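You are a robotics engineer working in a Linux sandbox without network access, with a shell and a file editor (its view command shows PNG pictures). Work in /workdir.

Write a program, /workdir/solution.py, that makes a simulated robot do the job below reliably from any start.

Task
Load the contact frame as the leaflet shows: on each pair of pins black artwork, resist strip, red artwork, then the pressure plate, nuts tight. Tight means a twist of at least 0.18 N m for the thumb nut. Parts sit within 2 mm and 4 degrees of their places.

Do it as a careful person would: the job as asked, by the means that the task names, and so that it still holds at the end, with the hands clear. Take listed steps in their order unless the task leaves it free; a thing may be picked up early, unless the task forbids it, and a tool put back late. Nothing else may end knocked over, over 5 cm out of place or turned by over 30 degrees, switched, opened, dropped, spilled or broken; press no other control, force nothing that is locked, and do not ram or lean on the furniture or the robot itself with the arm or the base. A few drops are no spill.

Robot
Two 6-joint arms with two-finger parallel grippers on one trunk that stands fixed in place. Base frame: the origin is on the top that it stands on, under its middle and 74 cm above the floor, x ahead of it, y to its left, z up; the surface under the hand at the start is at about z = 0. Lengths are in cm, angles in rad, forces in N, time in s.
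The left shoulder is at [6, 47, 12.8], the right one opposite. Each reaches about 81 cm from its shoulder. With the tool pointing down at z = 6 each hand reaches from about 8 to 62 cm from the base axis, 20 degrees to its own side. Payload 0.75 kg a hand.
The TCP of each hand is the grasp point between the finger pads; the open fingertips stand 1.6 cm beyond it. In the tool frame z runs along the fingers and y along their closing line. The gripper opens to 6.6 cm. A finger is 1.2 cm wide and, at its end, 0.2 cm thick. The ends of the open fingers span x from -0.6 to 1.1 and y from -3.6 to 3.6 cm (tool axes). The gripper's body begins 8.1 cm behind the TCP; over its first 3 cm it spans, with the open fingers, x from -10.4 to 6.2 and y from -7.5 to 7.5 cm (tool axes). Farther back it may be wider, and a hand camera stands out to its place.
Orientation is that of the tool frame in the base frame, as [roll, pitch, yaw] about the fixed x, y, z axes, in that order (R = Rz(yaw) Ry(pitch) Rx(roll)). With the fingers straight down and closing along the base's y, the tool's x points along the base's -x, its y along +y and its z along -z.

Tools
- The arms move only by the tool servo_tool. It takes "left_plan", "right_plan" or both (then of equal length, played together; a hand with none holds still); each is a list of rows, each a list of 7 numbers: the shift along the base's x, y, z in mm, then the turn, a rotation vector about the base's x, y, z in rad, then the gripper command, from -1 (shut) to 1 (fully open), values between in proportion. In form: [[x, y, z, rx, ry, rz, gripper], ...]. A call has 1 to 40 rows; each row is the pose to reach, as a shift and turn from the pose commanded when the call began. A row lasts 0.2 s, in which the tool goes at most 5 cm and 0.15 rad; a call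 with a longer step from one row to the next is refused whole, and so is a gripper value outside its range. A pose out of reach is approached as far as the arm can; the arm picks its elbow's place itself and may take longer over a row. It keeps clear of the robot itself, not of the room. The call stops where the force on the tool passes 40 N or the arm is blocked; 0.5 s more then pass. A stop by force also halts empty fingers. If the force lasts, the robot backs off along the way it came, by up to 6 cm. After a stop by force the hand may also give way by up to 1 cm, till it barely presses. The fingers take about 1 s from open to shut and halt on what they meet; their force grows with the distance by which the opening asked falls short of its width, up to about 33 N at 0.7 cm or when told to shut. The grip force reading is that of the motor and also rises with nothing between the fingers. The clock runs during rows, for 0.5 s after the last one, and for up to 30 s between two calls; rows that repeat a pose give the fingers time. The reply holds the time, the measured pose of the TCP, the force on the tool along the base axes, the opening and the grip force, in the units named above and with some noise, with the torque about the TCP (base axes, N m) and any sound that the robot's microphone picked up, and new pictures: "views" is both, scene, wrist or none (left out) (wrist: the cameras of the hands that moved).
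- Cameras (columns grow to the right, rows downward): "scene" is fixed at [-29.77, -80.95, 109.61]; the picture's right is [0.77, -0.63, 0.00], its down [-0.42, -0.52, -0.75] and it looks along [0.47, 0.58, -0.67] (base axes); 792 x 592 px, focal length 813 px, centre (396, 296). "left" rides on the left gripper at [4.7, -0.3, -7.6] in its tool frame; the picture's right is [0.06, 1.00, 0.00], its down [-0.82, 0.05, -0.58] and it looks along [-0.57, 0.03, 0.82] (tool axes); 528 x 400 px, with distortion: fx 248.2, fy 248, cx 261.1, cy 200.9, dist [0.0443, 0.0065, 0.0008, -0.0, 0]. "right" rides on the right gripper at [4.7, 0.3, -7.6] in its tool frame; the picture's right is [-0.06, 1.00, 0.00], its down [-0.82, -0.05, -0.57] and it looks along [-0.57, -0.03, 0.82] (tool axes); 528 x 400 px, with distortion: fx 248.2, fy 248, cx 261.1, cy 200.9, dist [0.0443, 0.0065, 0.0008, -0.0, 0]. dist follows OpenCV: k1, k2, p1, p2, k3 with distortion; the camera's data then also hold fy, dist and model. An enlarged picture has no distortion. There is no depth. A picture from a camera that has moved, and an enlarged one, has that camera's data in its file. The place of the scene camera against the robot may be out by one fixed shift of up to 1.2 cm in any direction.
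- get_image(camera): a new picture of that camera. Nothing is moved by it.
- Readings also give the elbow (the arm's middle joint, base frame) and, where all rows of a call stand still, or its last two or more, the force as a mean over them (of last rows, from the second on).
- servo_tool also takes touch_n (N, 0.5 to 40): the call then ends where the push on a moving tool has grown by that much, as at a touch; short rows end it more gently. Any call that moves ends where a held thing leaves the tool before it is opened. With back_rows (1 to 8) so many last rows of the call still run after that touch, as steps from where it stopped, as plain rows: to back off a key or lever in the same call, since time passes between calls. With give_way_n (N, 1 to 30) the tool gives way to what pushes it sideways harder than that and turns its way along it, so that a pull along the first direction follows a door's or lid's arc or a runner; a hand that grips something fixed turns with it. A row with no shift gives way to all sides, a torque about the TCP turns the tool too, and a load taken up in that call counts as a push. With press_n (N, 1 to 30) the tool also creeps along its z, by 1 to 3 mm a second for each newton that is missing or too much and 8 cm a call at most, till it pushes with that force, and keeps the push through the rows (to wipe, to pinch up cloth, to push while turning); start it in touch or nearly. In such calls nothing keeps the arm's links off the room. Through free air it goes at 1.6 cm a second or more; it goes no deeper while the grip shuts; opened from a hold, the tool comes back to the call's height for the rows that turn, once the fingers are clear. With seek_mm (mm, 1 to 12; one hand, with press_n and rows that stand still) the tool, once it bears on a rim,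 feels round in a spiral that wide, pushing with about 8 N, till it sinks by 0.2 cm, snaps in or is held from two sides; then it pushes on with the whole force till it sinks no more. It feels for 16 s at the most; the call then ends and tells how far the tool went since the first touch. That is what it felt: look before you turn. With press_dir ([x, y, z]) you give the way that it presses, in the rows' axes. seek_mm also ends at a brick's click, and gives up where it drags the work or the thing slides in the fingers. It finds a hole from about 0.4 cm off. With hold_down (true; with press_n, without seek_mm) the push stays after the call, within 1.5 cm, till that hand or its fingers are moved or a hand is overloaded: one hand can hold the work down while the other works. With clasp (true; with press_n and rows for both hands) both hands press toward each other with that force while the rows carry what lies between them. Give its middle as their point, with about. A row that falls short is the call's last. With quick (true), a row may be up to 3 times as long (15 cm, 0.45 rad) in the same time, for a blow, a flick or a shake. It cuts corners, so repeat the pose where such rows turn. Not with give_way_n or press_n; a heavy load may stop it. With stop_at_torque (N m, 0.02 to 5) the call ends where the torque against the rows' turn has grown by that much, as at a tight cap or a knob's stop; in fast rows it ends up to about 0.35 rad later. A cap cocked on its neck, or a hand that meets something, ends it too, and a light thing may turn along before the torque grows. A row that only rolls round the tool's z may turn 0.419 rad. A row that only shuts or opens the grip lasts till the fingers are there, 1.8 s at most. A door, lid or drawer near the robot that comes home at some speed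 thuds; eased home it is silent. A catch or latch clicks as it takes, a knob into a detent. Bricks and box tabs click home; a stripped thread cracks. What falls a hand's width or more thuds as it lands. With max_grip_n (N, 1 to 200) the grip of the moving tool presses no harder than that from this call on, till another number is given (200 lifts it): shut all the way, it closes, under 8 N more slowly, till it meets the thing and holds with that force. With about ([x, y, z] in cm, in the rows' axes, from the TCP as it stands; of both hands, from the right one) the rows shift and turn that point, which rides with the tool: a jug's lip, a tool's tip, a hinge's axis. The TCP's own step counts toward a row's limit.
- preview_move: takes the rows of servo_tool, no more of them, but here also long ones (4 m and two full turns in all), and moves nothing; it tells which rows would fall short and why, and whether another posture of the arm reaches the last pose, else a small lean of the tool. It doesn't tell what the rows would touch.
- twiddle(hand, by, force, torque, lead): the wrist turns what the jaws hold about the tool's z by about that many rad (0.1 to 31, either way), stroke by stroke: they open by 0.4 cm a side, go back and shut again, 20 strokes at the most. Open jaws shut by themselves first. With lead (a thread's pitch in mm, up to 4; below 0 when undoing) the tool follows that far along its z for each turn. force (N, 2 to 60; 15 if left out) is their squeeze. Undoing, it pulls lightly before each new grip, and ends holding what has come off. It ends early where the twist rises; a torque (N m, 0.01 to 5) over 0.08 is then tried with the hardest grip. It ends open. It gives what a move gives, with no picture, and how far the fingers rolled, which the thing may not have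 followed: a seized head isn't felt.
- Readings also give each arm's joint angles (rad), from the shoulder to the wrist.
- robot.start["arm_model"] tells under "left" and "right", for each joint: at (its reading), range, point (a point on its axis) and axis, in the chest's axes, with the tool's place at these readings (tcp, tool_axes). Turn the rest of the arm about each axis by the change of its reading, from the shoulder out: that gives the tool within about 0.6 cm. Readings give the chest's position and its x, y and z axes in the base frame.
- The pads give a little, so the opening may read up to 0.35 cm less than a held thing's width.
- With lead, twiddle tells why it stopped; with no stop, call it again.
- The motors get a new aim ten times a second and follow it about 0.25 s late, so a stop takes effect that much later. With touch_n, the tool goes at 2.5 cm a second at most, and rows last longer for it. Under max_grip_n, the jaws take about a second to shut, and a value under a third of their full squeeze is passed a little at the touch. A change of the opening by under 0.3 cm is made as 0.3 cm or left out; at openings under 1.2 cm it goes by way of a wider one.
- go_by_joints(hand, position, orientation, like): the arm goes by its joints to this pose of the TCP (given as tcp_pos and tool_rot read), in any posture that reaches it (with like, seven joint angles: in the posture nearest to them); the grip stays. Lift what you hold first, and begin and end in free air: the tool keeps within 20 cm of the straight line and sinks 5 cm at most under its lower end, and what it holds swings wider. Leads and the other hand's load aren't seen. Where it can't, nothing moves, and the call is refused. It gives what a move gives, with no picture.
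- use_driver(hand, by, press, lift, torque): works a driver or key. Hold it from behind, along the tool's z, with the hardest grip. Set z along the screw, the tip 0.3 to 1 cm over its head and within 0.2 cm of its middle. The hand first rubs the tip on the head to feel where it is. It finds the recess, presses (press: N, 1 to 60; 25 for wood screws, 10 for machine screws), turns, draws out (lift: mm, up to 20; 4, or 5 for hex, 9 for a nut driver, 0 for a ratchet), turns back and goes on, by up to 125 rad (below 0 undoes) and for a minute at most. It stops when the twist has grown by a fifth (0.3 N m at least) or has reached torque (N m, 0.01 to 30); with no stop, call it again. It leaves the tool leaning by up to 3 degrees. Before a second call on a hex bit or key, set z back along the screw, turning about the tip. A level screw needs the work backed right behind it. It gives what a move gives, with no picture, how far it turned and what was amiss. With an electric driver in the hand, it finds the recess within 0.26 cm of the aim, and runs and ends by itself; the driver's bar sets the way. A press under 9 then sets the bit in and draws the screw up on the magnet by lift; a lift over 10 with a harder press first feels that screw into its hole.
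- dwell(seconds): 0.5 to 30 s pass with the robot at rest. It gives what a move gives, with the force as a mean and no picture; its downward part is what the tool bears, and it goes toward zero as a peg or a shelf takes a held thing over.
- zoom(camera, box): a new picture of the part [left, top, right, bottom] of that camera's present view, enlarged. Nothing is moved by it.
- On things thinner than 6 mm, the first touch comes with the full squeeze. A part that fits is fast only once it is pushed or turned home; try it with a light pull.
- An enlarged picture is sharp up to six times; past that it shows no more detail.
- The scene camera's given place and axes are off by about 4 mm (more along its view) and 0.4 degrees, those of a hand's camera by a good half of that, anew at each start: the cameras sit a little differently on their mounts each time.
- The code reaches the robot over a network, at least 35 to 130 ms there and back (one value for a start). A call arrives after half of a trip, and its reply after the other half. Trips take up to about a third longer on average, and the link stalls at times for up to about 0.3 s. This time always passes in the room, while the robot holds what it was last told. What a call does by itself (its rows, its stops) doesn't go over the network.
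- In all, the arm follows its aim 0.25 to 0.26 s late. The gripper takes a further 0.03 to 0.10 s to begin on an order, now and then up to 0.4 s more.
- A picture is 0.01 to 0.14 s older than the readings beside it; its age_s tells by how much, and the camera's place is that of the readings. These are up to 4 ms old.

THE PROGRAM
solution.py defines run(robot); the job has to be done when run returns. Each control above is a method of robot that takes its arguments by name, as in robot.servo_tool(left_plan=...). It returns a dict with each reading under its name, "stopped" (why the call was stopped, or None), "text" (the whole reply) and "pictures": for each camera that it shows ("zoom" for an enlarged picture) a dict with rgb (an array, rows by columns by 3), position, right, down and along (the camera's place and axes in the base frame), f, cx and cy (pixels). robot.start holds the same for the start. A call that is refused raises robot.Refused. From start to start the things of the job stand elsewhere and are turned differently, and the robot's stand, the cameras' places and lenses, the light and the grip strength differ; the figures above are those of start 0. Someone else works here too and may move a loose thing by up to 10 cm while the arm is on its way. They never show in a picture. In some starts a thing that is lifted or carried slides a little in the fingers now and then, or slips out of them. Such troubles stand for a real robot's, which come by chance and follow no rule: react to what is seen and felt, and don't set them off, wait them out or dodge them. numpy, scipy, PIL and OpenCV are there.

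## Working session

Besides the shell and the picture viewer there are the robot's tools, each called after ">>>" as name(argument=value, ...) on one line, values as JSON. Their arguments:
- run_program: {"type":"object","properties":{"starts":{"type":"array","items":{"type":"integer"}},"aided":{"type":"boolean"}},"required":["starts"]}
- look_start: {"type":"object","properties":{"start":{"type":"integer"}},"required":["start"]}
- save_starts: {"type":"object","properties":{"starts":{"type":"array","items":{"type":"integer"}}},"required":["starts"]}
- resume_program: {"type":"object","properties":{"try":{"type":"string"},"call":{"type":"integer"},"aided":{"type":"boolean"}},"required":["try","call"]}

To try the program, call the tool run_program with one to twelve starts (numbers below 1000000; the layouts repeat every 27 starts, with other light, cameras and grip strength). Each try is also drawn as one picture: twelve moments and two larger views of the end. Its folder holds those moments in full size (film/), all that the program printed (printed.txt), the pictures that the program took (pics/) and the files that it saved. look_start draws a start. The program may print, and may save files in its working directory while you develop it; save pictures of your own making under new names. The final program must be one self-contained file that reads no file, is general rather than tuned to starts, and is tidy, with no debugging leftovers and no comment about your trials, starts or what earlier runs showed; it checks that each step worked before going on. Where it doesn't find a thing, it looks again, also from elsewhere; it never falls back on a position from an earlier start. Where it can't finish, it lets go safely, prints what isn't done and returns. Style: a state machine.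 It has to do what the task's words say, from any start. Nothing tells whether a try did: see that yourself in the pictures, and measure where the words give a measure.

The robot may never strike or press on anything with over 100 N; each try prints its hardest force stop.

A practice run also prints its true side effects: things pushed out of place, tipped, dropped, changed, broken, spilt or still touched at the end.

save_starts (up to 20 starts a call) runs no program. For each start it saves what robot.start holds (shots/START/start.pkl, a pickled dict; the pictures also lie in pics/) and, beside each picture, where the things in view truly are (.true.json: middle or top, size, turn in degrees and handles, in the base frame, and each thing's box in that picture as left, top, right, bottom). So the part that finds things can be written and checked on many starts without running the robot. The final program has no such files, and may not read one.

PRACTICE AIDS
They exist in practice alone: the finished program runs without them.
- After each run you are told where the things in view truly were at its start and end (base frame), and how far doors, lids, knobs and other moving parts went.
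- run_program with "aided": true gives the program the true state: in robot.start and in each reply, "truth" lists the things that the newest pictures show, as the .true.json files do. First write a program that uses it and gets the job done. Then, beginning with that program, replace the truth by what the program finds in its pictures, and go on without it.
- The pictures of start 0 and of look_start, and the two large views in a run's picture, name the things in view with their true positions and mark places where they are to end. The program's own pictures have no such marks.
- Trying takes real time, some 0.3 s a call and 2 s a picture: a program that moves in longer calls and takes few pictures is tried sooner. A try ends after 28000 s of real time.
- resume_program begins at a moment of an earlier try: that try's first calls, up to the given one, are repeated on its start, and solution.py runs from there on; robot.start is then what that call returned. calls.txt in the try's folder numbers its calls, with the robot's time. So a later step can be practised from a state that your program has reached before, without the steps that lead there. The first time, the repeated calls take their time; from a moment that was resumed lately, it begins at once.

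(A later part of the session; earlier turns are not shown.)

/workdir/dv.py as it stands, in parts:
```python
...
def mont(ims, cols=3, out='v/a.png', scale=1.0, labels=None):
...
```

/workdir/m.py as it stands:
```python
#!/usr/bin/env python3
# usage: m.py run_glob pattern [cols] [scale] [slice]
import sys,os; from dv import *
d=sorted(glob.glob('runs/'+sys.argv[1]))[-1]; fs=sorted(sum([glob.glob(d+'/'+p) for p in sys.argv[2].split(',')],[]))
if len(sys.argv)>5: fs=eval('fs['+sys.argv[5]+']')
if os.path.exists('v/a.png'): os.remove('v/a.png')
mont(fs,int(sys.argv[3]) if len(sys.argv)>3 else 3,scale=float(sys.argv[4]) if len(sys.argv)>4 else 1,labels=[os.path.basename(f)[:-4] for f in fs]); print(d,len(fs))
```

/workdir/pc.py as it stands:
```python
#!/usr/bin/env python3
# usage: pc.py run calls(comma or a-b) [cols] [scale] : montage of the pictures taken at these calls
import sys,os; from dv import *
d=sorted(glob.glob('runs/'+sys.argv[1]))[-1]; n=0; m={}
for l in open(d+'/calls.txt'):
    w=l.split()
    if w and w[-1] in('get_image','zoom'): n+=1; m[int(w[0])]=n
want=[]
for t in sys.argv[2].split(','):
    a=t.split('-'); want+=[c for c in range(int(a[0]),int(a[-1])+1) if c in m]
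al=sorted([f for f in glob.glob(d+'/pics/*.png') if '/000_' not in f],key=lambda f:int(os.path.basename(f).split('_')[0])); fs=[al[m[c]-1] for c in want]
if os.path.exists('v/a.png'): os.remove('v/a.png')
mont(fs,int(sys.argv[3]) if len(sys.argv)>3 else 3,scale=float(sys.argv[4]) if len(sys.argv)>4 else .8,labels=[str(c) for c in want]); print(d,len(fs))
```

```bash
cd /workdir && python3 - <<'P'
from dv import *
fs=['runs/049_start8/d017_Pin.jpg','runs/049_start2/d024_Pin.jpg','runs/049_start2/d031_Pin.jpg','runs/049_start8/d012_Pin.jpg','runs/049_start2/d025_Pin.jpg','runs/049_start2/d026_Pin.jpg']
mont(fs,3,scale=.9,labels=[f[9:-4] for f in fs])
P
cat dv.py; grep -h "Pin s" runs/049_*/log.txt | grep -v Held | awk '{print $5}' | sort | uniq -c | tr '\n' ' '
```

```text
import cv2, numpy as np, json, glob, pickle, os
def mont(ims, cols=3, out='v/a.png', scale=1.0, labels=None):
    ims=[cv2.imread(i) if isinstance(i,str) else i for i in ims]
    ims=[cv2.cvtColor(i,cv2.COLOR_GRAY2BGR) if i.ndim==2 else i for i in ims]
    if scale!=1: ims=[cv2.resize(i,None,fx=scale,fy=scale,interpolation=cv2.INTER_AREA if scale<1 else cv2.INTER_CUBIC) for i in ims]
    h=max(i.shape[0] for i in ims); w=max(i.shape[1] for i in ims)
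    cols=min(cols,len(ims)); rows=(len(ims)+cols-1)//cols
    M=np.zeros((rows*h,cols*w,3),np.uint8)
    for k,i in enumerate(ims):
        y,x=k//cols*h,k%cols*w
        M[y:y+i.shape[0],x:x+i.shape[1]]=i
        if labels: cv2.putText(M,str(labels[k]),(x+5,y+18),0,0.55,(255,255,255),1,cv2.LINE_AA)
    cv2.imwrite(out,M)
def last(n=1): return sorted(glob.glob('runs/*'))[-n]
def loadpic(path):
    p=json.load(open(path[:-4]+'.json'))
    for k in ('position','right','down','along','dist'):
        if k in p: p[k]=np.array(p[k],float)
    p['rgb']=cv2.imread(path)[:,:,::-1].copy()
    return p
      2 s0.15       1 s0.16       1 s0.41       2 s0.53       1 s0.56       1 s0.57       1 s0.59       1 s0.60       1 s0.61       1 s0.62       1 s0.63       2 s0.65       2 s0.69       1 s0.72       3 s0.73       2 s0.75       2 s0.76       2 s0.77       7 s0.78       5 s0.79       1 s0.80       2 s0.81       3 s0.82       2 s0.83       4 s0.84       3 s0.85       5 s0.86       6 s0.87      16 s0.88       7 s0.89      13 s0.90       6 s0.91       1 s0.92 
```

View /workdir/v/a.png

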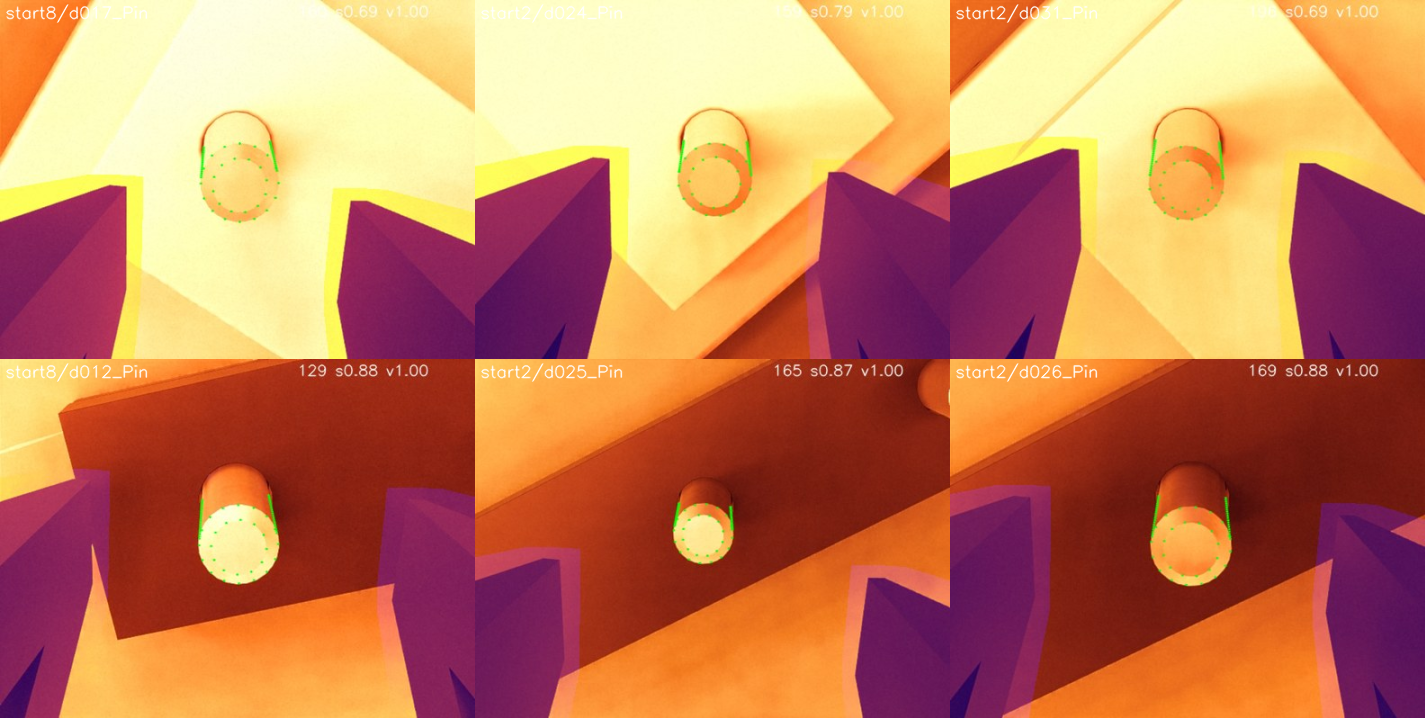

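```bash
cd /workdir && n=$(grep -n -m1 "TROUBLE" runs/049_start9/log.txt | cut -d: -f1); sed -n "$((n-16)),$((n+120))p" runs/049_start9/log.txt | grep -v "preview\|RECOVER\|RAISED" | cut -c1-170
```

```text
[421]    settle miss 0.07 0.01
[422]    set_fingers (0, 15.0) -> 4.93 tips[43.97 45.96  0.97]
[427]    fit d073 Strip s0.79 v0.90 d10 [0.07 0.01 0.02] [-0.06 -0.21  0.74]
[427] PLACE t=472 left ('red artwork', (0, -5.0, 2.9)) 
[428]    first_allowed left n2 k0 cost1.1 tips[29.6 13.3  3.2] head-3 lean20
[432]    fit d074 Frame s0.87 v0.23 d21 [-0.05 -0.05  0.01] [ 0.31  0.22 -0.24]
[435]    fit d075 Strip s0.67 v0.90 d10 [-0.01 -0.    0.01] [ 0.39 -0.46  0.08]
[435]    fit d076 Frame s0.92 v0.15 d16 [-0.02 -0.    0.04] [ 0.07  0.17 -0.01]
[438]    settle miss 0.05 0.08
[439]    dip 0.81 mark[[-5.65, -4.87, 3.95], [5.54, -4.85, 3.78]]
[441]    fit d077 Strip s0.61 v0.90 d10 [-0.    0.   -0.01] [-0.02  0.25  0.04]
[443]    set_fingers (6.2,) -> 6.23 tips[29.66 13.1   3.29]
[444] CHECK t=490 left ('red artwork', (0, -5.0, 2.9)) 
[446]    fit d078 Strip s0.70 v1.00 d14 [-0.01 -0.03 -0.05] [ 0.05 -0.8   0.02]
[446] TROUBLE the red artwork is not seen at [31.6 13.1  2.9]
[447] FIND_PART t=493 left ('red artwork', (0, -5.0, 2.9)) 
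[448]    first_allowed left n21 k0 cost0.3 tips[31.7 12.7 24.9] head30 lean15
[452]    things red artwork(31.7,13.1,2.63|-2)
[452] PICK t=498 left ('red artwork', (0, -5.0, 2.9)) red artwork(31.7,13.1,2.63|-2)
[453]    first_allowed left n10 k0 cost1.1 tips[29.7 13.2  2.6] head-4 lean19
[456]    fit d079 Strip s0.72 v1.00 d16 [-0.01 -0.04  0.23] [ 5.82  0.29 -0.05]
[459]    fit d080 Strip s0.66 v1.00 d12 [ 0.01 -0.03 -0.02] [-0.52  0.09  0.02]
[459] TROUBLE the red artwork is not seen at [31.6 13.1  2.9]
[461] FIND_PART t=508 left ('red artwork', (0, -5.0, 2.9)) 
[462]    first_allowed left n21 k0 cost0.5 tips[31.8 13.6 24.9] head-180 lean15
[470]    first_allowed left n12 k4 cost1.7 tips[31.2 20.8 23.5] head-90 lean-5
[474]    first_allowed left n7 k0 cost0.5 tips[32.  12.8 24.9] head60 lean15
[477]    things red artwork(31.6,13.1,2.83|-2)
[477] PICK t=530 left ('red artwork', (0, -5.0, 2.9)) red artwork(31.6,13.1,2.83|-2)
[478]    first_allowed left n10 k0 cost1.6 tips[29.6 13.2  2.8] head-4 lean19
[481]    fit d081 Strip s0.74 v1.00 d17 [0.04 0.02 0.01] [ 3.55 -0.16  0.17]
[484]    fit d082 Strip s0.64 v1.00 d12 [-0.01 -0.03  0.04] [-0.02  0.38 -0.13]
[484] TROUBLE the red artwork is not seen at [31.6 13.1  2.8]
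[486] FIND_PART t=541 left ('red artwork', (0, -5.0, 2.9)) 
[488]    first_allowed left n21 k1 cost0.6 tips[31.5 13.6 24.9] head-150 lean15
[495]    first_allowed left n10 k3 cost1.5 tips[27.4 19.5 23.5] head-60 lean-5
[498]    things red artwork(53.2,-10.7,1.40|77)
[499]    first_allowed left n5 k0 cost0.5 tips[31.7 12.6 24.9] head30 lean15
[502]    things red artwork(31.6,13.1,2.57|-2)
[502] PICK t=561 left ('red artwork', (0, -5.0, 2.9)) red artwork(31.6,13.1,2.57|-2)
[503]    first_allowed left n10 k0 cost1.6 tips[29.6 13.2  2.5] head-4 lean18
[506]    fit d083 Strip s0.74 v1.00 d17 [ 0.01 -0.05  0.27] [4.71 0.68 0.18]
[509]    fit d084 Strip s0.65 v1.00 d12 [ 0.01 -0.02 -0.01] [-0.54  0.34 -0.01]
[509] TROUBLE the red artwork is not seen at [31.6 13.1  2.8]
[511] FIND_PART t=571 left ('red artwork', (0, -5.0, 2.9)) 
[512]    first_allowed left n21 k0 cost0.5 tips[31.3 13.4 24.9] head-120 lean15
[517]    first_allowed left n9 k0 cost0.5 tips[31.7 12.6 24.9] head30 lean15
[520]    things red artwork(31.6,13.1,2.63|-2)
[520] PICK t=586 left ('red artwork', (0, -5.0, 2.9)) red artwork(31.6,13.1,2.63|-2)
[521]    first_allowed left n10 k0 cost1.4 tips[33.6 13.   2.7] head-3 lean19
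[524]    fit d085 Strip s0.78 v0.80 d16 [ 0.11 -0.04  0.13] [ 2.52  1.91 -0.02]
[527]    fit d086 Strip s0.77 v0.66 d12 [ 0.02 -0.02 -0.01] [ 0.16 -0.69  0.07]
[528]    settle miss 0.01 0.00
[529]    settle miss 0.05 0.04
[530]    set_fingers (0, 15.0) -> 4.97 tips[33.72 13.03  2.54]
[535]    fit d087 Strip s0.80 v0.54 d10 [ 0.02 -0.02  0.15] [-0.16 -0.03  0.18]
[535] PLACE t=600 left ('red artwork', (0, -5.0, 2.9)) 
[536]    first_allowed left n2 k0 cost0.6 tips[33.6 13.1  3.4] head-2 lean20
[540]    fit d088 Frame s0.81 v0.35 d21 [-0.01  0.02  0.01] [ 0.17  0.04 -0.07]
[543]    fit d089 Strip s0.80 v0.54 d10 [-0.   -0.    0.02] [ 0.    0.06 -0.02]
[543]    fit d090 Frame s0.89 v0.11 d16 [ 0.01 -0.05  0.06] [-0.06 -0.12  0.07]
[551]    settle miss 0.17 0.07
[552]    dip 0.81 mark[[-5.6, -5.24, 4.85], [5.6, -5.22, 4.81]]
[553]    dip 1.03 mark[[-5.67, -5.24, 4.55], [5.53, -5.2, 4.38]]
[555]    fit d091 Strip s0.75 v0.52 d10 [0.02 0.01 0.45] [ 1.99 -0.49  0.03]
[558]    fit d092 Strip s0.80 v0.52 d9 [-0.02 -0.    0.02] [-0.03 -0.07 -0.  ]
[558]    fit d093 Frame s0.81 v0.11 d15 [-0.    0.01  0.03] [-0.04 -0.11 -0.04]
[563]    settle miss 0.05 0.08
[564]    dip 0.81 mark[[-5.58, -5.1, 4.49], [5.62, -5.05, 4.37]]
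[565]    dip 0.63 mark[[-5.56, -5.2, 4.2], [5.63, -5.14, 4.0]]
[567]    fit d094 Strip s0.50 v0.46 d9 [-0.29  0.02  0.79] [-0.54 -0.64 -0.18]
[570]    fit d095 Strip s0.78 v0.47 d9 [0.24 0.01 0.04] [-0.9  -0.32 -0.  ]
[570]    fit d096 Frame s0.73 v0.11 d15 [ 0.    0.03 -0.01] [ 0.05 -0.04  0.03]
[575]    settle miss 0.05 0.07
[576]    dip 0.70 mark[[-5.57, -4.92, 4.15], [5.63, -4.95, 4.02]]
[578]    fit d097 Strip s0.82 v0.47 d9 [ 0.   -0.   -0.01] [ 0.42 -0.02 -0.01]
[580]    set_fingers (6.2,) -> 6.16 tips[33.65 13.01  1.94]
[581] CHECK t=643 left ('red artwork', (0, -5.0, 2.9)) 
[583]    fit d098 Strip s0.78 v0.67 d12 [ 0.04  0.07 -0.12] [0.43 0.84 0.24]
[583] FIND_PART t=644 left ('red artwork', (0, 5.0, 2.9)) 
[583] PICK t=644 left ('red artwork', (0, 5.0, 2.9)) red artwork(53.1,-10.6,1.40|78)
[586]    first_allowed right n15 k0 cost1.4 tips[ 51.  -14.7  22.7] head-120 lean28
[589]    fit d099 Strip s0.93 v1.00 d33 [-0.   -0.   -0.02] [-0.87 -0.13  0.01]
[592]    first_allowed right n14 k2 cost3.1 tips[ 52.  -11.4   9.2] head30 lean-8
[595]    fit d100 Strip s0.54 v0.92 d18 [ 0.09 -0.2   0.59] [-1.59  1.16 -0.21]
[596]    first_allowed right n13 k0 cost2.3 tips[51.2 -9.4  8.9] head150 lean28
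[599]    fit d101 Strip s0.87 v0.82 d17 [0.01 0.   0.02] [ 0.34  0.07 -0.01]
[601]    first_allowed right n12 k1 cost3.7 tips[ 52.5 -11.8   9.2] head60 lean-8
[604]    fit d102 Strip s0.89 v0.91 d18 [ 0.21 -0.3   0.19] [ 0.76 -0.47  0.07]
[605]    first_allowed right n11 k0 cost1.3 tips[ 53.1 -12.9   8.9] head-90 lean28
[608]    fit d103 Strip s0.92 v1.00 d18 [-0.07 -0.03 -0.04] [-1.04 -0.7   0.14]
[610]    first_allowed right n10 k1 cost2.3 tips[ 52.8 -11.    9.3] head-120 lean10
[613]    fit d104 Strip s0.88 v0.94 d18 [-0.07  0.04  0.07] [-4.48 -0.09 -0.07]
[615]    first_allowed right n9 k1 cost1.4 tips[ 51.9 -12.6   8.9] head-120 lean28
[618]    fit d105 Strip s0.92 v1.00 d18 [0.01 0.01 0.  ] [ 0.05 -0.56  0.07]
[621]    first_allowed right n8 k2 cost2.8 tips[ 49.6 -12.6  14.5] head30 lean-8
[624]    fit d106 Strip s0.89 v1.00 d24 [ 0.02 -0.12 -0.11] [ 1.18 -0.47  0.24]
[625]    first_allowed right n6 k0 cost1.0 tips[53.6 -8.7  1. ] head-102 lean20
[628]    fit d107 Strip s0.89 v1.00 d19 [-0.04 -0.02  0.04] [-2.81  0.64  0.09]
[631]    fit d108 Strip s0.84 v1.00 d12 [ 0.04 -0.    0.12] [-0.59  0.75 -0.09]
[632]    settle miss 0.09 0.04
[634]    settle miss 0.04 0.11
[635]    set_fingers (0, 15.0) -> 4.93 tips[53.58 -8.74  1.02]
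[640]    fit d109 Strip s0.77 v0.90 d11 [-0.02 -0.02  0.01] [-0.31  0.69 -0.25]
[640] PASS_ON t=716 right ('red artwork', (0, 5.0, 2.9)) 
[641]    first_allowed right n2 k0 cost1.0 tips[37.9 -5.2  1.4] head-102 lean21
[646]    fit d110 Strip s0.81 v0.90 d11 [ 0. -0. -0.] [-0.33 -0.03  0.08]
[647]    settle miss 0.11 0.06
[648]    dip 1.00 mark[[5.49, -31.05, 1.71], [7.49, -20.03, 1.43]]
[649]    set_fingers (6.2,) -> 6.23 tips[37.73 -5.66  1.  ]
[650] FIND_PART t=727 right ('red artwork', (0, 5.0, 2.9)) 
[650] PICK t=727 right ('red artwork', (0, 5.0, 2.9)) red artwork(37.5,-7.2,1.40|78)
[653]    first_allowed left n6 k0 cost1.5 tips[37.1 -9.2  1. ] head78 lean30
[656]    fit d111 Strip s0.90 v1.00 d18 [-0.51  0.15 -0.14] [-0.07  0.39  0.06]
```

```bash
cd /workdir && python3 m.py '049_start9' 'd073*,d077*,d078*,d080*,d087*,d091*,d094*,d097*,d100*' 3 0.9; grep -n "TROUBLE the left hand" runs/049_start9/log.txt | head -1; n=$(grep -n -m1 "TROUBLE the left hand" runs/049_start9/log.txt | cut -d: -f1); sed -n "$((n-10)),$((n+42))p" runs/049_start9/log.txt | grep -v "RECOVER\|RAISED" | cut -c1-170
```

```text
runs/049_start9 9
387:[704] TROUBLE the left hand is held off [49.4 18.   2.8]
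[685] CHECK t=768 left ('red artwork', (0, 5.0, 2.9)) 
[687]    fit d118 Strip s0.74 v1.00 d14 [-0.01  0.11 -0.03] [-0.29 -0.74  0.22]
[687] FIND_PART t=769 left ('pressure plate', (0, 0, 3.1999999999999997)) 
[687] PICK t=769 left ('pressure plate', (0, 0, 3.1999999999999997)) pressure plate(48.7,18.0,0.00|-2)
[688]    first_allowed left n6 k0 cost0.1 tips[48.7 18.   1.3] head-2 lean15
[692]    fit d119 Plate s0.95 v0.71 d19 [0.03 0.01 0.02] [-0.01  0.22  0.  ]
[695]    fit d120 Plate s0.90 v0.64 d14 [ 0. -0. -0.] [-0.02  0.44 -0.08]
[696]    settle miss 0.15 0.24
[704] TROUBLE the left hand is held off [49.4 18.   2.8]
[706] FIND_PART t=787 left ('pressure plate', (0, 0, 3.1999999999999997)) 
[707]    first_allowed left n17 k0 cost0.5 tips[49.2 17.9 22. ] head90 lean15
[711]    things pressure plate(48.6,18.0,0.00|-2)
[711] PICK t=794 left ('pressure plate', (0, 0, 3.1999999999999997)) pressure plate(48.6,18.0,0.00|-2)
[712]    first_allowed left n6 k0 cost0.1 tips[48.6 18.   1.3] head-2 lean15
[715]    fit d121 Plate s0.95 v0.70 d19 [ 0.08 -0.   -0.01] [0.03 0.2  0.03]
[718]    fit d122 Plate s0.91 v0.62 d14 [-0.02 -0.01  0.  ] [-0.03  0.45 -0.06]
[718]    settle miss 0.12 0.02
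[725] REPLY stopped in row 1 (left hand): the force on the tool passed its limit at 40 N (the readings are from after the stop); the commanded pose is now the measured on
[725] TROUBLE the left hand stopped: stopped in row 1 (left hand): the force on the tool passed its limit at 40 N (the readings are from after the stop); the commanded po
[727] FIND_PART t=812 left ('pressure plate', (0, 0, 3.1999999999999997)) 
[728]    first_allowed left n17 k0 cost0.6 tips[48.9 18.5 22. ] head-180 lean15
[732]    things pressure plate(48.7,18.0,0.00|-2)
[732] PICK t=821 left ('pressure plate', (0, 0, 3.1999999999999997)) pressure plate(48.7,18.0,0.00|-2)
[733]    first_allowed left n6 k0 cost0.4 tips[48.7 18.   1.3] head-2 lean15
[736]    fit d123 Plate s0.95 v0.71 d19 [-0.    0.01 -0.02] [ 0.03  0.27 -0.  ]
[739]    fit d124 Plate s0.91 v0.64 d14 [ 0.   -0.   -0.01] [-0.01  0.52  0.02]
[740]    settle miss 0.01 0.03
[748] TROUBLE the left hand is held off [49.4 18.   2.8]
[750] FIND_PART t=843 left ('pressure plate', (0, 0, 3.1999999999999997)) 
[751]    first_allowed left n17 k0 cost0.6 tips[49.2 18.1 22. ] head120 lean15
[755]    things pressure plate(48.6,18.0,0.00|-2)
[755] PICK t=851 left ('pressure plate', (0, 0, 3.1999999999999997)) pressure plate(48.6,18.0,0.00|-2)
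[756]    first_allowed left n6 k0 cost0.4 tips[48.6 18.   1.3] head-2 lean15
[759]    fit d125 Plate s0.94 v0.70 d19 [ 0.06  0.01 -0.01] [0.04 0.3  0.05]
[762]    fit d126 Plate s0.89 v0.64 d14 [-0.01  0.    0.  ] [-0.01  0.46 -0.08]
[762]    settle miss 0.11 0.26
[770] REPLY stopped in row 1 (left hand): the force on the tool passed its limit at 40 N (the readings are from after the stop); the commanded pose is now the measured on
[770] TROUBLE the left hand stopped: stopped in row 1 (left hand): the force on the tool passed its limit at 40 N (the readings are from after the stop); the commanded po
[772] FIND_PART t=870 left ('pressure plate', (0, 0, 3.1999999999999997)) 
[773]    first_allowed left n17 k0 cost0.8 tips[48.6 18.5 22. ] head-150 lean15
[777]    things pressure plate(48.6,18.0,0.00|-3)
[777] PICK t=879 left ('pressure plate', (0, 0, 3.1999999999999997)) pressure plate(48.6,18.0,0.00|-3)
[778]    first_allowed left n6 k0 cost0.7 tips[48.6 18.   1.3] head177 lean15
[781]    fit d127 Plate s0.96 v0.71 d19 [0.04 0.06 0.01] [ 0.05 -0.63  0.05]
[784]    fit d128 Plate s0.89 v0.65 d14 [ 0.05 -0.01 -0.01] [-0.05 -0.72 -0.01]
```

View /workdir/v/a.png

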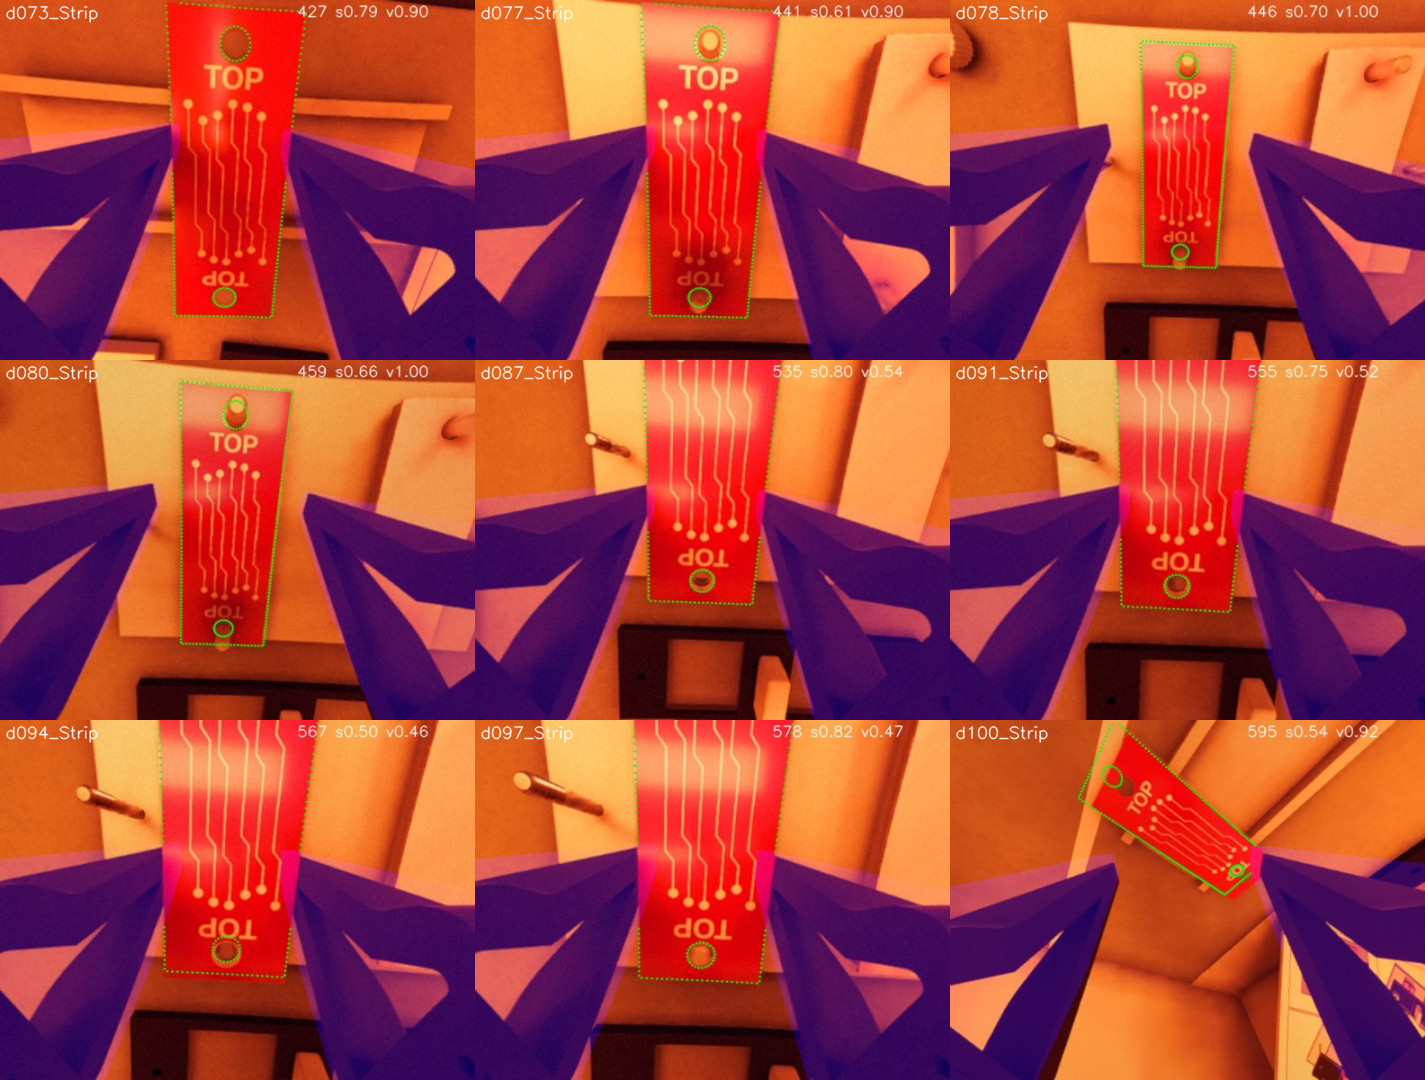

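```bash
cd /workdir && grep -n "things leaflet\|no colour Leaf" runs/049_start*/log.txt | cut -c1-150; python3 - <<'P'
import json,glob
for s in (9,22,5,8,14,20,2,23):
    for f in glob.glob(f'/workdir/shots/{s}/pics/*scene*.true.json')+glob.glob(f'/workdir/shots/{s}/*scene*.true.json'):
        t=json.load(open(f))
        t=t if isinstance(t,list) else t.get('things',t)
        print(s,[(x['centre'],x.get('size'),x.get('yaw')) for x in t if 'leaf' in x['name']])
P
python3 pc.py 049_start9 '692-711' 3 0.9; sed -n '696,706p' runs/049_start9/calls.txt | cut -c1-200
```

```text
runs/049_start2/log.txt:47:[86]    things leaflet(53.8,17.1,0.00|-2)
runs/049_start20/log.txt:56:[90]    things leaflet(53.5,15.0,0.00|2)
runs/049_start22/log.txt:39:[74]    things leaflet(55.1,24.2,0.00|0)
runs/049_start23/log.txt:50:[83]    things leaflet(55.8,14.5,0.00|-2)
runs/049_start5/log.txt:46:[85]    things leaflet(53.0,8.8,0.00|-1)
runs/049_start8/log.txt:47:[84]    things leaflet(54.7,11.0,0.00|1)
9 [([59.9, -51.0, 13.3], [42.0, 19.3, 26.5], -90.0)]
22 [([59.9, -51.0, 13.3], [42.0, 19.3, 26.5], -90.0)]
5 []
8 []
14 []
20 [([59.9, -51.0, 13.3], [42.0, 19.3, 26.5], -90.0)]
2 [([59.9, -51.0, 13.3], [42.0, 19.3, 26.5], -90.0)]
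23 [([59.9, -51.0, 13.3], [42.0, 19.3, 26.5], -90.0)]
runs/049_start9 3
696 777.6 s servo_tool
697 778.5 s servo_tool
698 779.3 s servo_tool
699 780.1 s servo_tool
700 781.0 s servo_tool
701 781.8 s servo_tool
702 782.7 s servo_tool
703 783.5 s servo_tool
704 784.4 s servo_tool
705 786.0 s dwell
706 787.1 s servo_tool
```

View /workdir/v/a.png

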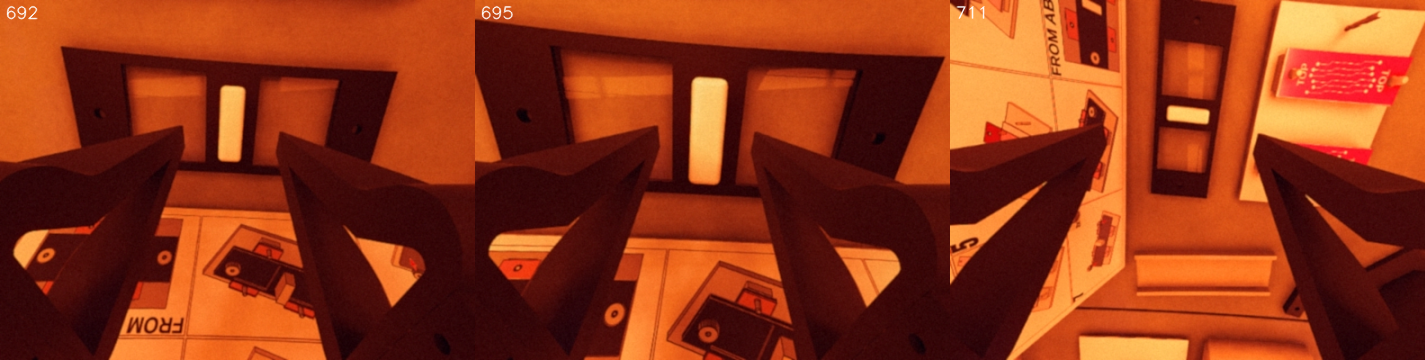

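```bash
cd /workdir && for s in 9 14 22; do echo == $s; awk '/SURVEY/{f=1} /FIND_PART/{f=0} f' runs/049_start$s/log.txt | grep -v preview | cut -c1-150 | head -24; done; n=$(grep -n -m1 "TROUBLE" runs/049_start22/log.txt | cut -d: -f1); sed -n "$((n-22)),$((n+24))p" runs/049_start22/log.txt | grep -v "RECOVER\|RAISED\|preview" | cut -c1-170
```

```text
== 9
[64] SURVEY t=86 left  
[66]    first_allowed left n17 k1 cost0.5 tips[49.  18.6 22. ] head-180 lean15
[69]    things pressure plate(48.7,18.0,0.00|-2)
[69]    things thumb nut(24.6,-0.8,0.00|-0) thumb nut(14.5,14.9,0.00|0)
[70]    first_allowed left n26 k0 cost0.1 tips[31.4 18.3 22. ] head-90 lean15
[73]    things black artwork(45.4,-8.9,1.40|77)
[73]    things resist strip(37.5,-7.2,1.40|78)
[74]    first_allowed left n3 k0 cost2.7 tips[41.3  6.3 16.8] head-60 lean-25
[77]    things black artwork(45.3,-8.9,1.40|77)
[77]    things resist strip(37.5,-7.2,1.40|78)
[77]    things red artwork(53.1,-10.6,1.40|78)
[78]    first_allowed left n30 k0 cost0.2 tips[48.4 42.  22. ] head-60 lean15
[81]    things resist strip(52.2,44.3,1.40|-88)
[81]    things red artwork(44.2,44.0,1.40|-88)
[82]    first_allowed left n5 k0 cost2.0 tips[27.6  0.6 20.6] head-60 lean-5
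[86]    first_allowed left n30 k0 cost0.0 tips[31.7 41.7 22. ] head0 lean15
[90]    things pin holder(25.5,44.4,0.00|75)
[90]    things pin holder(25.5,44.4,0.00|75) register pin(24.0,38.6,0.40|75) register pin(25.0,42.5,0.40|75) register pin(26.0,46.3,0.40|75) register 
[90]    things black artwork(36.2,43.6,1.40|-88)
[91]    first_allowed left n14 k0 cost0.1 tips[14.5 17.8 22. ] head-30 lean15
[95]    first_allowed left n3 k0 cost2.9 tips[21.6  6.7 16.8] head-120 lean-25
[101]    first_allowed left n16 k2 cost0.4 tips[14.9 41.7 22. ] head30 lean15
[105]    first_allowed left n12 k0 cost0.2 tips[31.7 17.7 22. ] head0 lean15
[109]    first_allowed left n15 k0 cost0.2 tips[49.2 41.8 22. ] head60 lean15
== 14
[55] SURVEY t=76 left  
[56]    first_allowed left n14 k0 cost0.5 tips[48.1 18.9 22.3] head120 lean15
[60]    things black artwork(31.9,40.9,1.40|-87)
[60]    things resist strip(47.8,41.8,1.40|-87)
[60]    things red artwork(39.8,41.3,1.40|-87)
[60]    things pressure plate(46.3,19.6,0.00|1)
[62]    first_allowed left n28 k1 cost0.3 tips[30.9 18.9 22.3] head30 lean15
[65]    things pin holder(16.4,37.2,0.00|61)
[65]    things pin holder(16.4,37.2,0.00|61) register pin(13.5,32.0,0.40|61) register pin(15.4,35.5,0.40|61) register pin(17.4,39.0,0.40|61) register 
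[65]    things resist strip(47.7,41.8,1.40|-87)
[66]    first_allowed left n3 k0 cost2.7 tips[40.7  7.4 17. ] head-60 lean-25
[69]    things black artwork(36.3,-3.6,1.40|-87)
[69]    things red artwork(44.3,-3.2,1.40|-87)
[69]    things thumb nut(25.4,-14.4,0.00|0)
[70]    first_allowed left n24 k0 cost0.3 tips[47.9 43.1 22.3] head-90 lean15
[73]    things resist strip(47.8,41.9,1.40|-87)
[74]    first_allowed left n5 k0 cost2.3 tips[27.1  1.6 20.9] head-60 lean-5
[77]    things resist strip(28.3,-4.0,1.40|-87)
[78]    first_allowed left n30 k0 cost0.1 tips[30.9 42.9 22.3] head0 lean15
[83]    first_allowed left n16 k0 cost0.1 tips[13.9 19.  22.3] head-30 lean15
[86]    things thumb nut(6.5,10.9,0.00|0)
[87]    first_allowed left n3 k0 cost2.9 tips[21.1  7.5 17. ] head-120 lean-25
[94]    first_allowed left n21 k3 cost1.0 tips[14.  43.1 22.3] head-120 lean15
[98]    first_allowed left n17 k0 cost0.2 tips[31.  19.1 22.3] head-120 lean15
== 22
[57] SURVEY t=78 left  
[58]    first_allowed left n14 k0 cost0.5 tips[47.4 17.5 22.1] head-180 lean15
[62]    things pressure plate(46.8,20.2,0.00|4)
[62]    things thumb nut(16.0,22.2,0.00|-0)
[63]    first_allowed left n27 k0 cost0.2 tips[30.2 17.4 22.1] head-120 lean15
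[66]    things thumb nut(21.0,-13.1,0.00|-0)
[67]    first_allowed left n3 k0 cost2.7 tips[40.2  5.5 17. ] head-60 lean-25
[70]    things black artwork(47.2,-8.0,1.40|-75)
[70]    things resist strip(39.5,-10.1,1.40|-74)
[70]    things red artwork(55.0,-5.8,1.40|-75)
[71]    first_allowed left n26 k0 cost0.3 tips[47.2 41.3 22.1] head-90 lean15
[74]    things leaflet(55.1,24.2,0.00|0)
[74]    things resist strip(48.1,43.3,1.40|-78)
[74]    things red artwork(40.2,41.6,1.40|-78)
[75]    first_allowed left n5 k0 cost2.1 tips[26.5 -0.3 20.8] head-60 lean-5
[79]    first_allowed left n31 k0 cost0.1 tips[30.4 41.1 22.1] head-30 lean15
[83]    things pin holder(15.5,34.1,0.00|70)
[83]    things pin holder(15.5,34.1,0.00|70) register pin(13.4,28.5,0.40|70) register pin(14.8,32.3,0.40|70)
[83]    things pin holder(63.6,30.6,0.00|70)
[83]    things pin holder(63.6,30.6,0.00|70) register pin(64.3,32.5,0.40|70)
[83]    things black artwork(47.2,-7.7,1.40|-75) black artwork(32.3,39.7,1.40|-78)
[84]    first_allowed left n18 k0 cost0.1 tips[13.3 17.2 22.1] head-60 lean15
[88]    first_allowed left n5 k0 cost1.9 tips[17.  -0.1 20.8] head-120 lean-5
[94]    first_allowed left n21 k2 cost0.7 tips[13.6 41.2 22.1] head60 lean15
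[453] FIND_PART t=458 left ('red artwork', (0, 5.0, 2.9)) 
[453] PICK t=458 left ('red artwork', (0, 5.0, 2.9)) red artwork(55.0,-5.8,1.40|-75)
[454]    first_allowed left n1 k0 cost9.6 tips[53.6 -0.8  1. ] head105 lean30
[457]    first_allowed right n8 k0 cost3.7 tips[53.1 -9.9 22.7] head-120 lean28
[460]    fit d079 Strip s0.93 v1.00 d32 [ 0. -0.  0.] [-0.01  0.02  0.  ]
[464]    first_allowed right n6 k3 cost1.4 tips[54.  -7.8  8.9] head-120 lean28
[467]    fit d080 Strip s0.91 v0.96 d18 [-0. -0.  0.] [ 0.22 -0.04 -0.  ]
[472]    first_allowed right n5 k4 cost1.4 tips[53.6 -8.7 14.8] head-120 lean28
[475]    fit d081 Strip s0.93 v1.00 d25 [ 0.01  0.   -0.02] [-1.11  0.7   0.12]
[479]    first_allowed right n4 None
[479] TROUBLE the red artwork is not seen at [55.  -5.8  1.4]
[480] FIND_PART t=480 right ('red artwork', (0, 5.0, 2.9)) 
[482]    first_allowed left n2 k0 cost2.7 tips[47.7  6.4 18.4] head-60 lean-25
[485]    things red artwork(54.9,-5.8,1.40|-75)
[485] PICK t=491 left ('red artwork', (0, 5.0, 2.9)) red artwork(54.9,-5.8,1.40|-75)
[486]    first_allowed left n1 k0 cost9.7 tips[53.6 -0.7  1. ] head105 lean30
[489]    fit d082 Strip s0.92 v0.72 d18 [ 0.04 -0.03 -0.27] [-0.7   0.51  0.28]
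[492]    fit d083 Strip s0.91 v0.54 d12 [ 0.12  0.01 -0.12] [-0.11  0.37 -0.06]
[500]    settle miss 0.32 0.08
[508] REPLY stopped in row 1 (left hand): the force on the tool passed its limit at 40 N (the readings are from after the stop); the commanded pose is now the measured on
[508] TROUBLE the left hand stopped: stopped in row 1 (left hand): the force on the tool passed its limit at 40 N (the readings are from after the stop); the commanded po
[510] FIND_PART t=517 left ('red artwork', (0, 5.0, 2.9)) 
[511]    first_allowed left n2 k0 cost2.8 tips[47.7  6.4 18.4] head-60 lean-25
[515]    things red artwork(55.0,-5.8,1.40|-75)
[515] PICK t=526 left ('red artwork', (0, 5.0, 2.9)) red artwork(55.0,-5.8,1.40|-75)
[516]    first_allowed left n1 k0 cost9.9 tips[53.6 -0.8  1. ] head105 lean30
[519]    fit d084 Strip s0.92 v0.75 d18 [ 0.07 -0.04 -0.19] [ 2.11 -0.58  0.17]
[522]    fit d085 Strip s0.91 v0.56 d13 [ 0.03  0.04 -0.14] [-0.02  0.45 -0.04]
[530]    settle miss 0.31 0.31
[538] REPLY stopped in row 1 (left hand): the force on the tool passed its limit at 40 N (the readings are from after the stop); the commanded pose is now the measured on
[538] TROUBLE the left hand stopped: stopped in row 1 (left hand): the force on the tool passed its limit at 40 N (the readings are from after the stop); the commanded po
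```

```bash
cd /workdir && python3 - <<'P'
from dv import *
ims=[];lab=[]
for s in (9,14,22,5):
    ims.append(cv2.imread(f'runs/049_start{s}/pics/000_scene.png')[:400,200:728]);lab.append(f'{s} scene')
def pic(d,c):
    n=0;m={}
    for l in open(d+'/calls.txt'):
        w=l.split()
        if w and w[-1] in('get_image','zoom'): n+=1; m[int(w[0])]=n
    al=sorted([f for f in glob.glob(d+'/pics/*.png') if '/000_' not in f],key=lambda f:int(os.path.basename(f).split('_')[0]))
    return al[m[c]-1]
for s,c in((9,69),(9,81),(14,60),(22,62),(22,74)):
    ims.append(cv2.imread(pic(f'runs/049_start{s}',c)));lab.append(f'{s} {c}')
mont(ims,3,scale=.9,labels=lab)
open('dv.py','a').write('''
def pic(d,c):
    n=0;m={}
    for l in open(d+'/calls.txt'):
        w=l.split()
        if w and w[-1] in('get_image','zoom'): n+=1; m[int(w[0])]=n
    al=sorted([f for f in glob.glob(d+'/pics/*.png') if '/000_' not in f],key=lambda f:int(os.path.basename(f).split('_')[0]))
    return al[m[c]-1]
''')
P
sed -n '/\[45[4-9]\]\|\[46[0-9]\]\|\[47[0-9]\]/p' runs/049_start22/log.txt | grep preview | cut -c1-250
```

```text
[461]    preview right hand would fall short: row 8, 9, 10, 11, 12, 13, 14, 15, 16, 17, 18 (row 8: joint 6 at its end (1 is at the shoulder); short by 0.6 cm and 2.583 rad; another posture of the arm reaches the last pose)
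[462]    preview right hand would fall short: row 8, 9, 10, 11, 12, 13, 14, 15, 16, 17, 18 (row 8: joint 6 at its end (1 is at the shoulder); short by 0.5 cm and 2.566 rad; another posture of the arm reaches the last pose)
[463]    preview right hand would fall short: row 8, 9, 10, 11, 12, 13, 14, 15, 16, 17, 18, 19 (row 8: joint 6 at its end (1 is at the shoulder); short by 0.6 cm and 2.531 rad; another posture of the arm reaches the last pose)
[468]    preview right hand would fall short: row 8, 9, 10, 11, 12, 13, 14, 15, 16, 17, 18 (row 8: joint 6 at its end (1 is at the shoulder); short by 0.3 cm and 2.513 rad; another posture of the arm reaches the last pose)
[469]    preview right hand would fall short: row 8, 9, 10, 11, 12, 13, 14, 15, 16, 17, 18 (row 8: joint 6 at its end (1 is at the shoulder); short by 0.4 cm and 2.513 rad; another posture of the arm reaches the last pose)
[470]    preview right hand would fall short: row 8, 9, 10, 11, 12, 13, 14, 15, 16, 17, 18, 19 (row 8: joint 6 at its end (1 is at the shoulder); short by 0.2 cm and 2.461 rad; another posture of the arm reaches the last pose)
[471]    preview right hand would fall short: row 8, 9, 10, 11, 12, 13, 14, 15, 16, 17, 18, 19 (row 8: joint 6 at its end (1 is at the shoulder); short by 0.3 cm and 2.478 rad; another posture of the arm reaches the last pose)
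[476]    preview right hand would fall short: row 8, 9, 10, 11, 12, 13, 14, 15, 16, 17, 18 (row 8: joint 6 at its end (1 is at the shoulder); short by 0.5 cm and 2.548 rad; another posture of the arm reaches the last pose)
[477]    preview right hand would fall short: row 8, 9, 10, 11, 12, 13, 14, 15, 16, 17, 18 (row 8: joint 6 at its end (1 is at the shoulder); short by 0.4 cm and 2.531 rad; another posture of the arm reaches the last pose)
[478]    preview right hand would fall short: row 8, 9, 10, 11, 12, 13, 14, 15, 16, 17, 18, 19 (row 8: joint 6 at its end (1 is at the shoulder); short by 0.3 cm and 2.496 rad; another posture of the arm reaches the last pose)
[479]    preview right hand would fall short: row 8, 9, 10, 11, 12, 13, 14, 15, 16, 17, 18, 19 (row 8: joint 6 at its end (1 is at the shoulder); short by 0.2 cm and 2.513 rad; another posture of the arm reaches the last pose)
```

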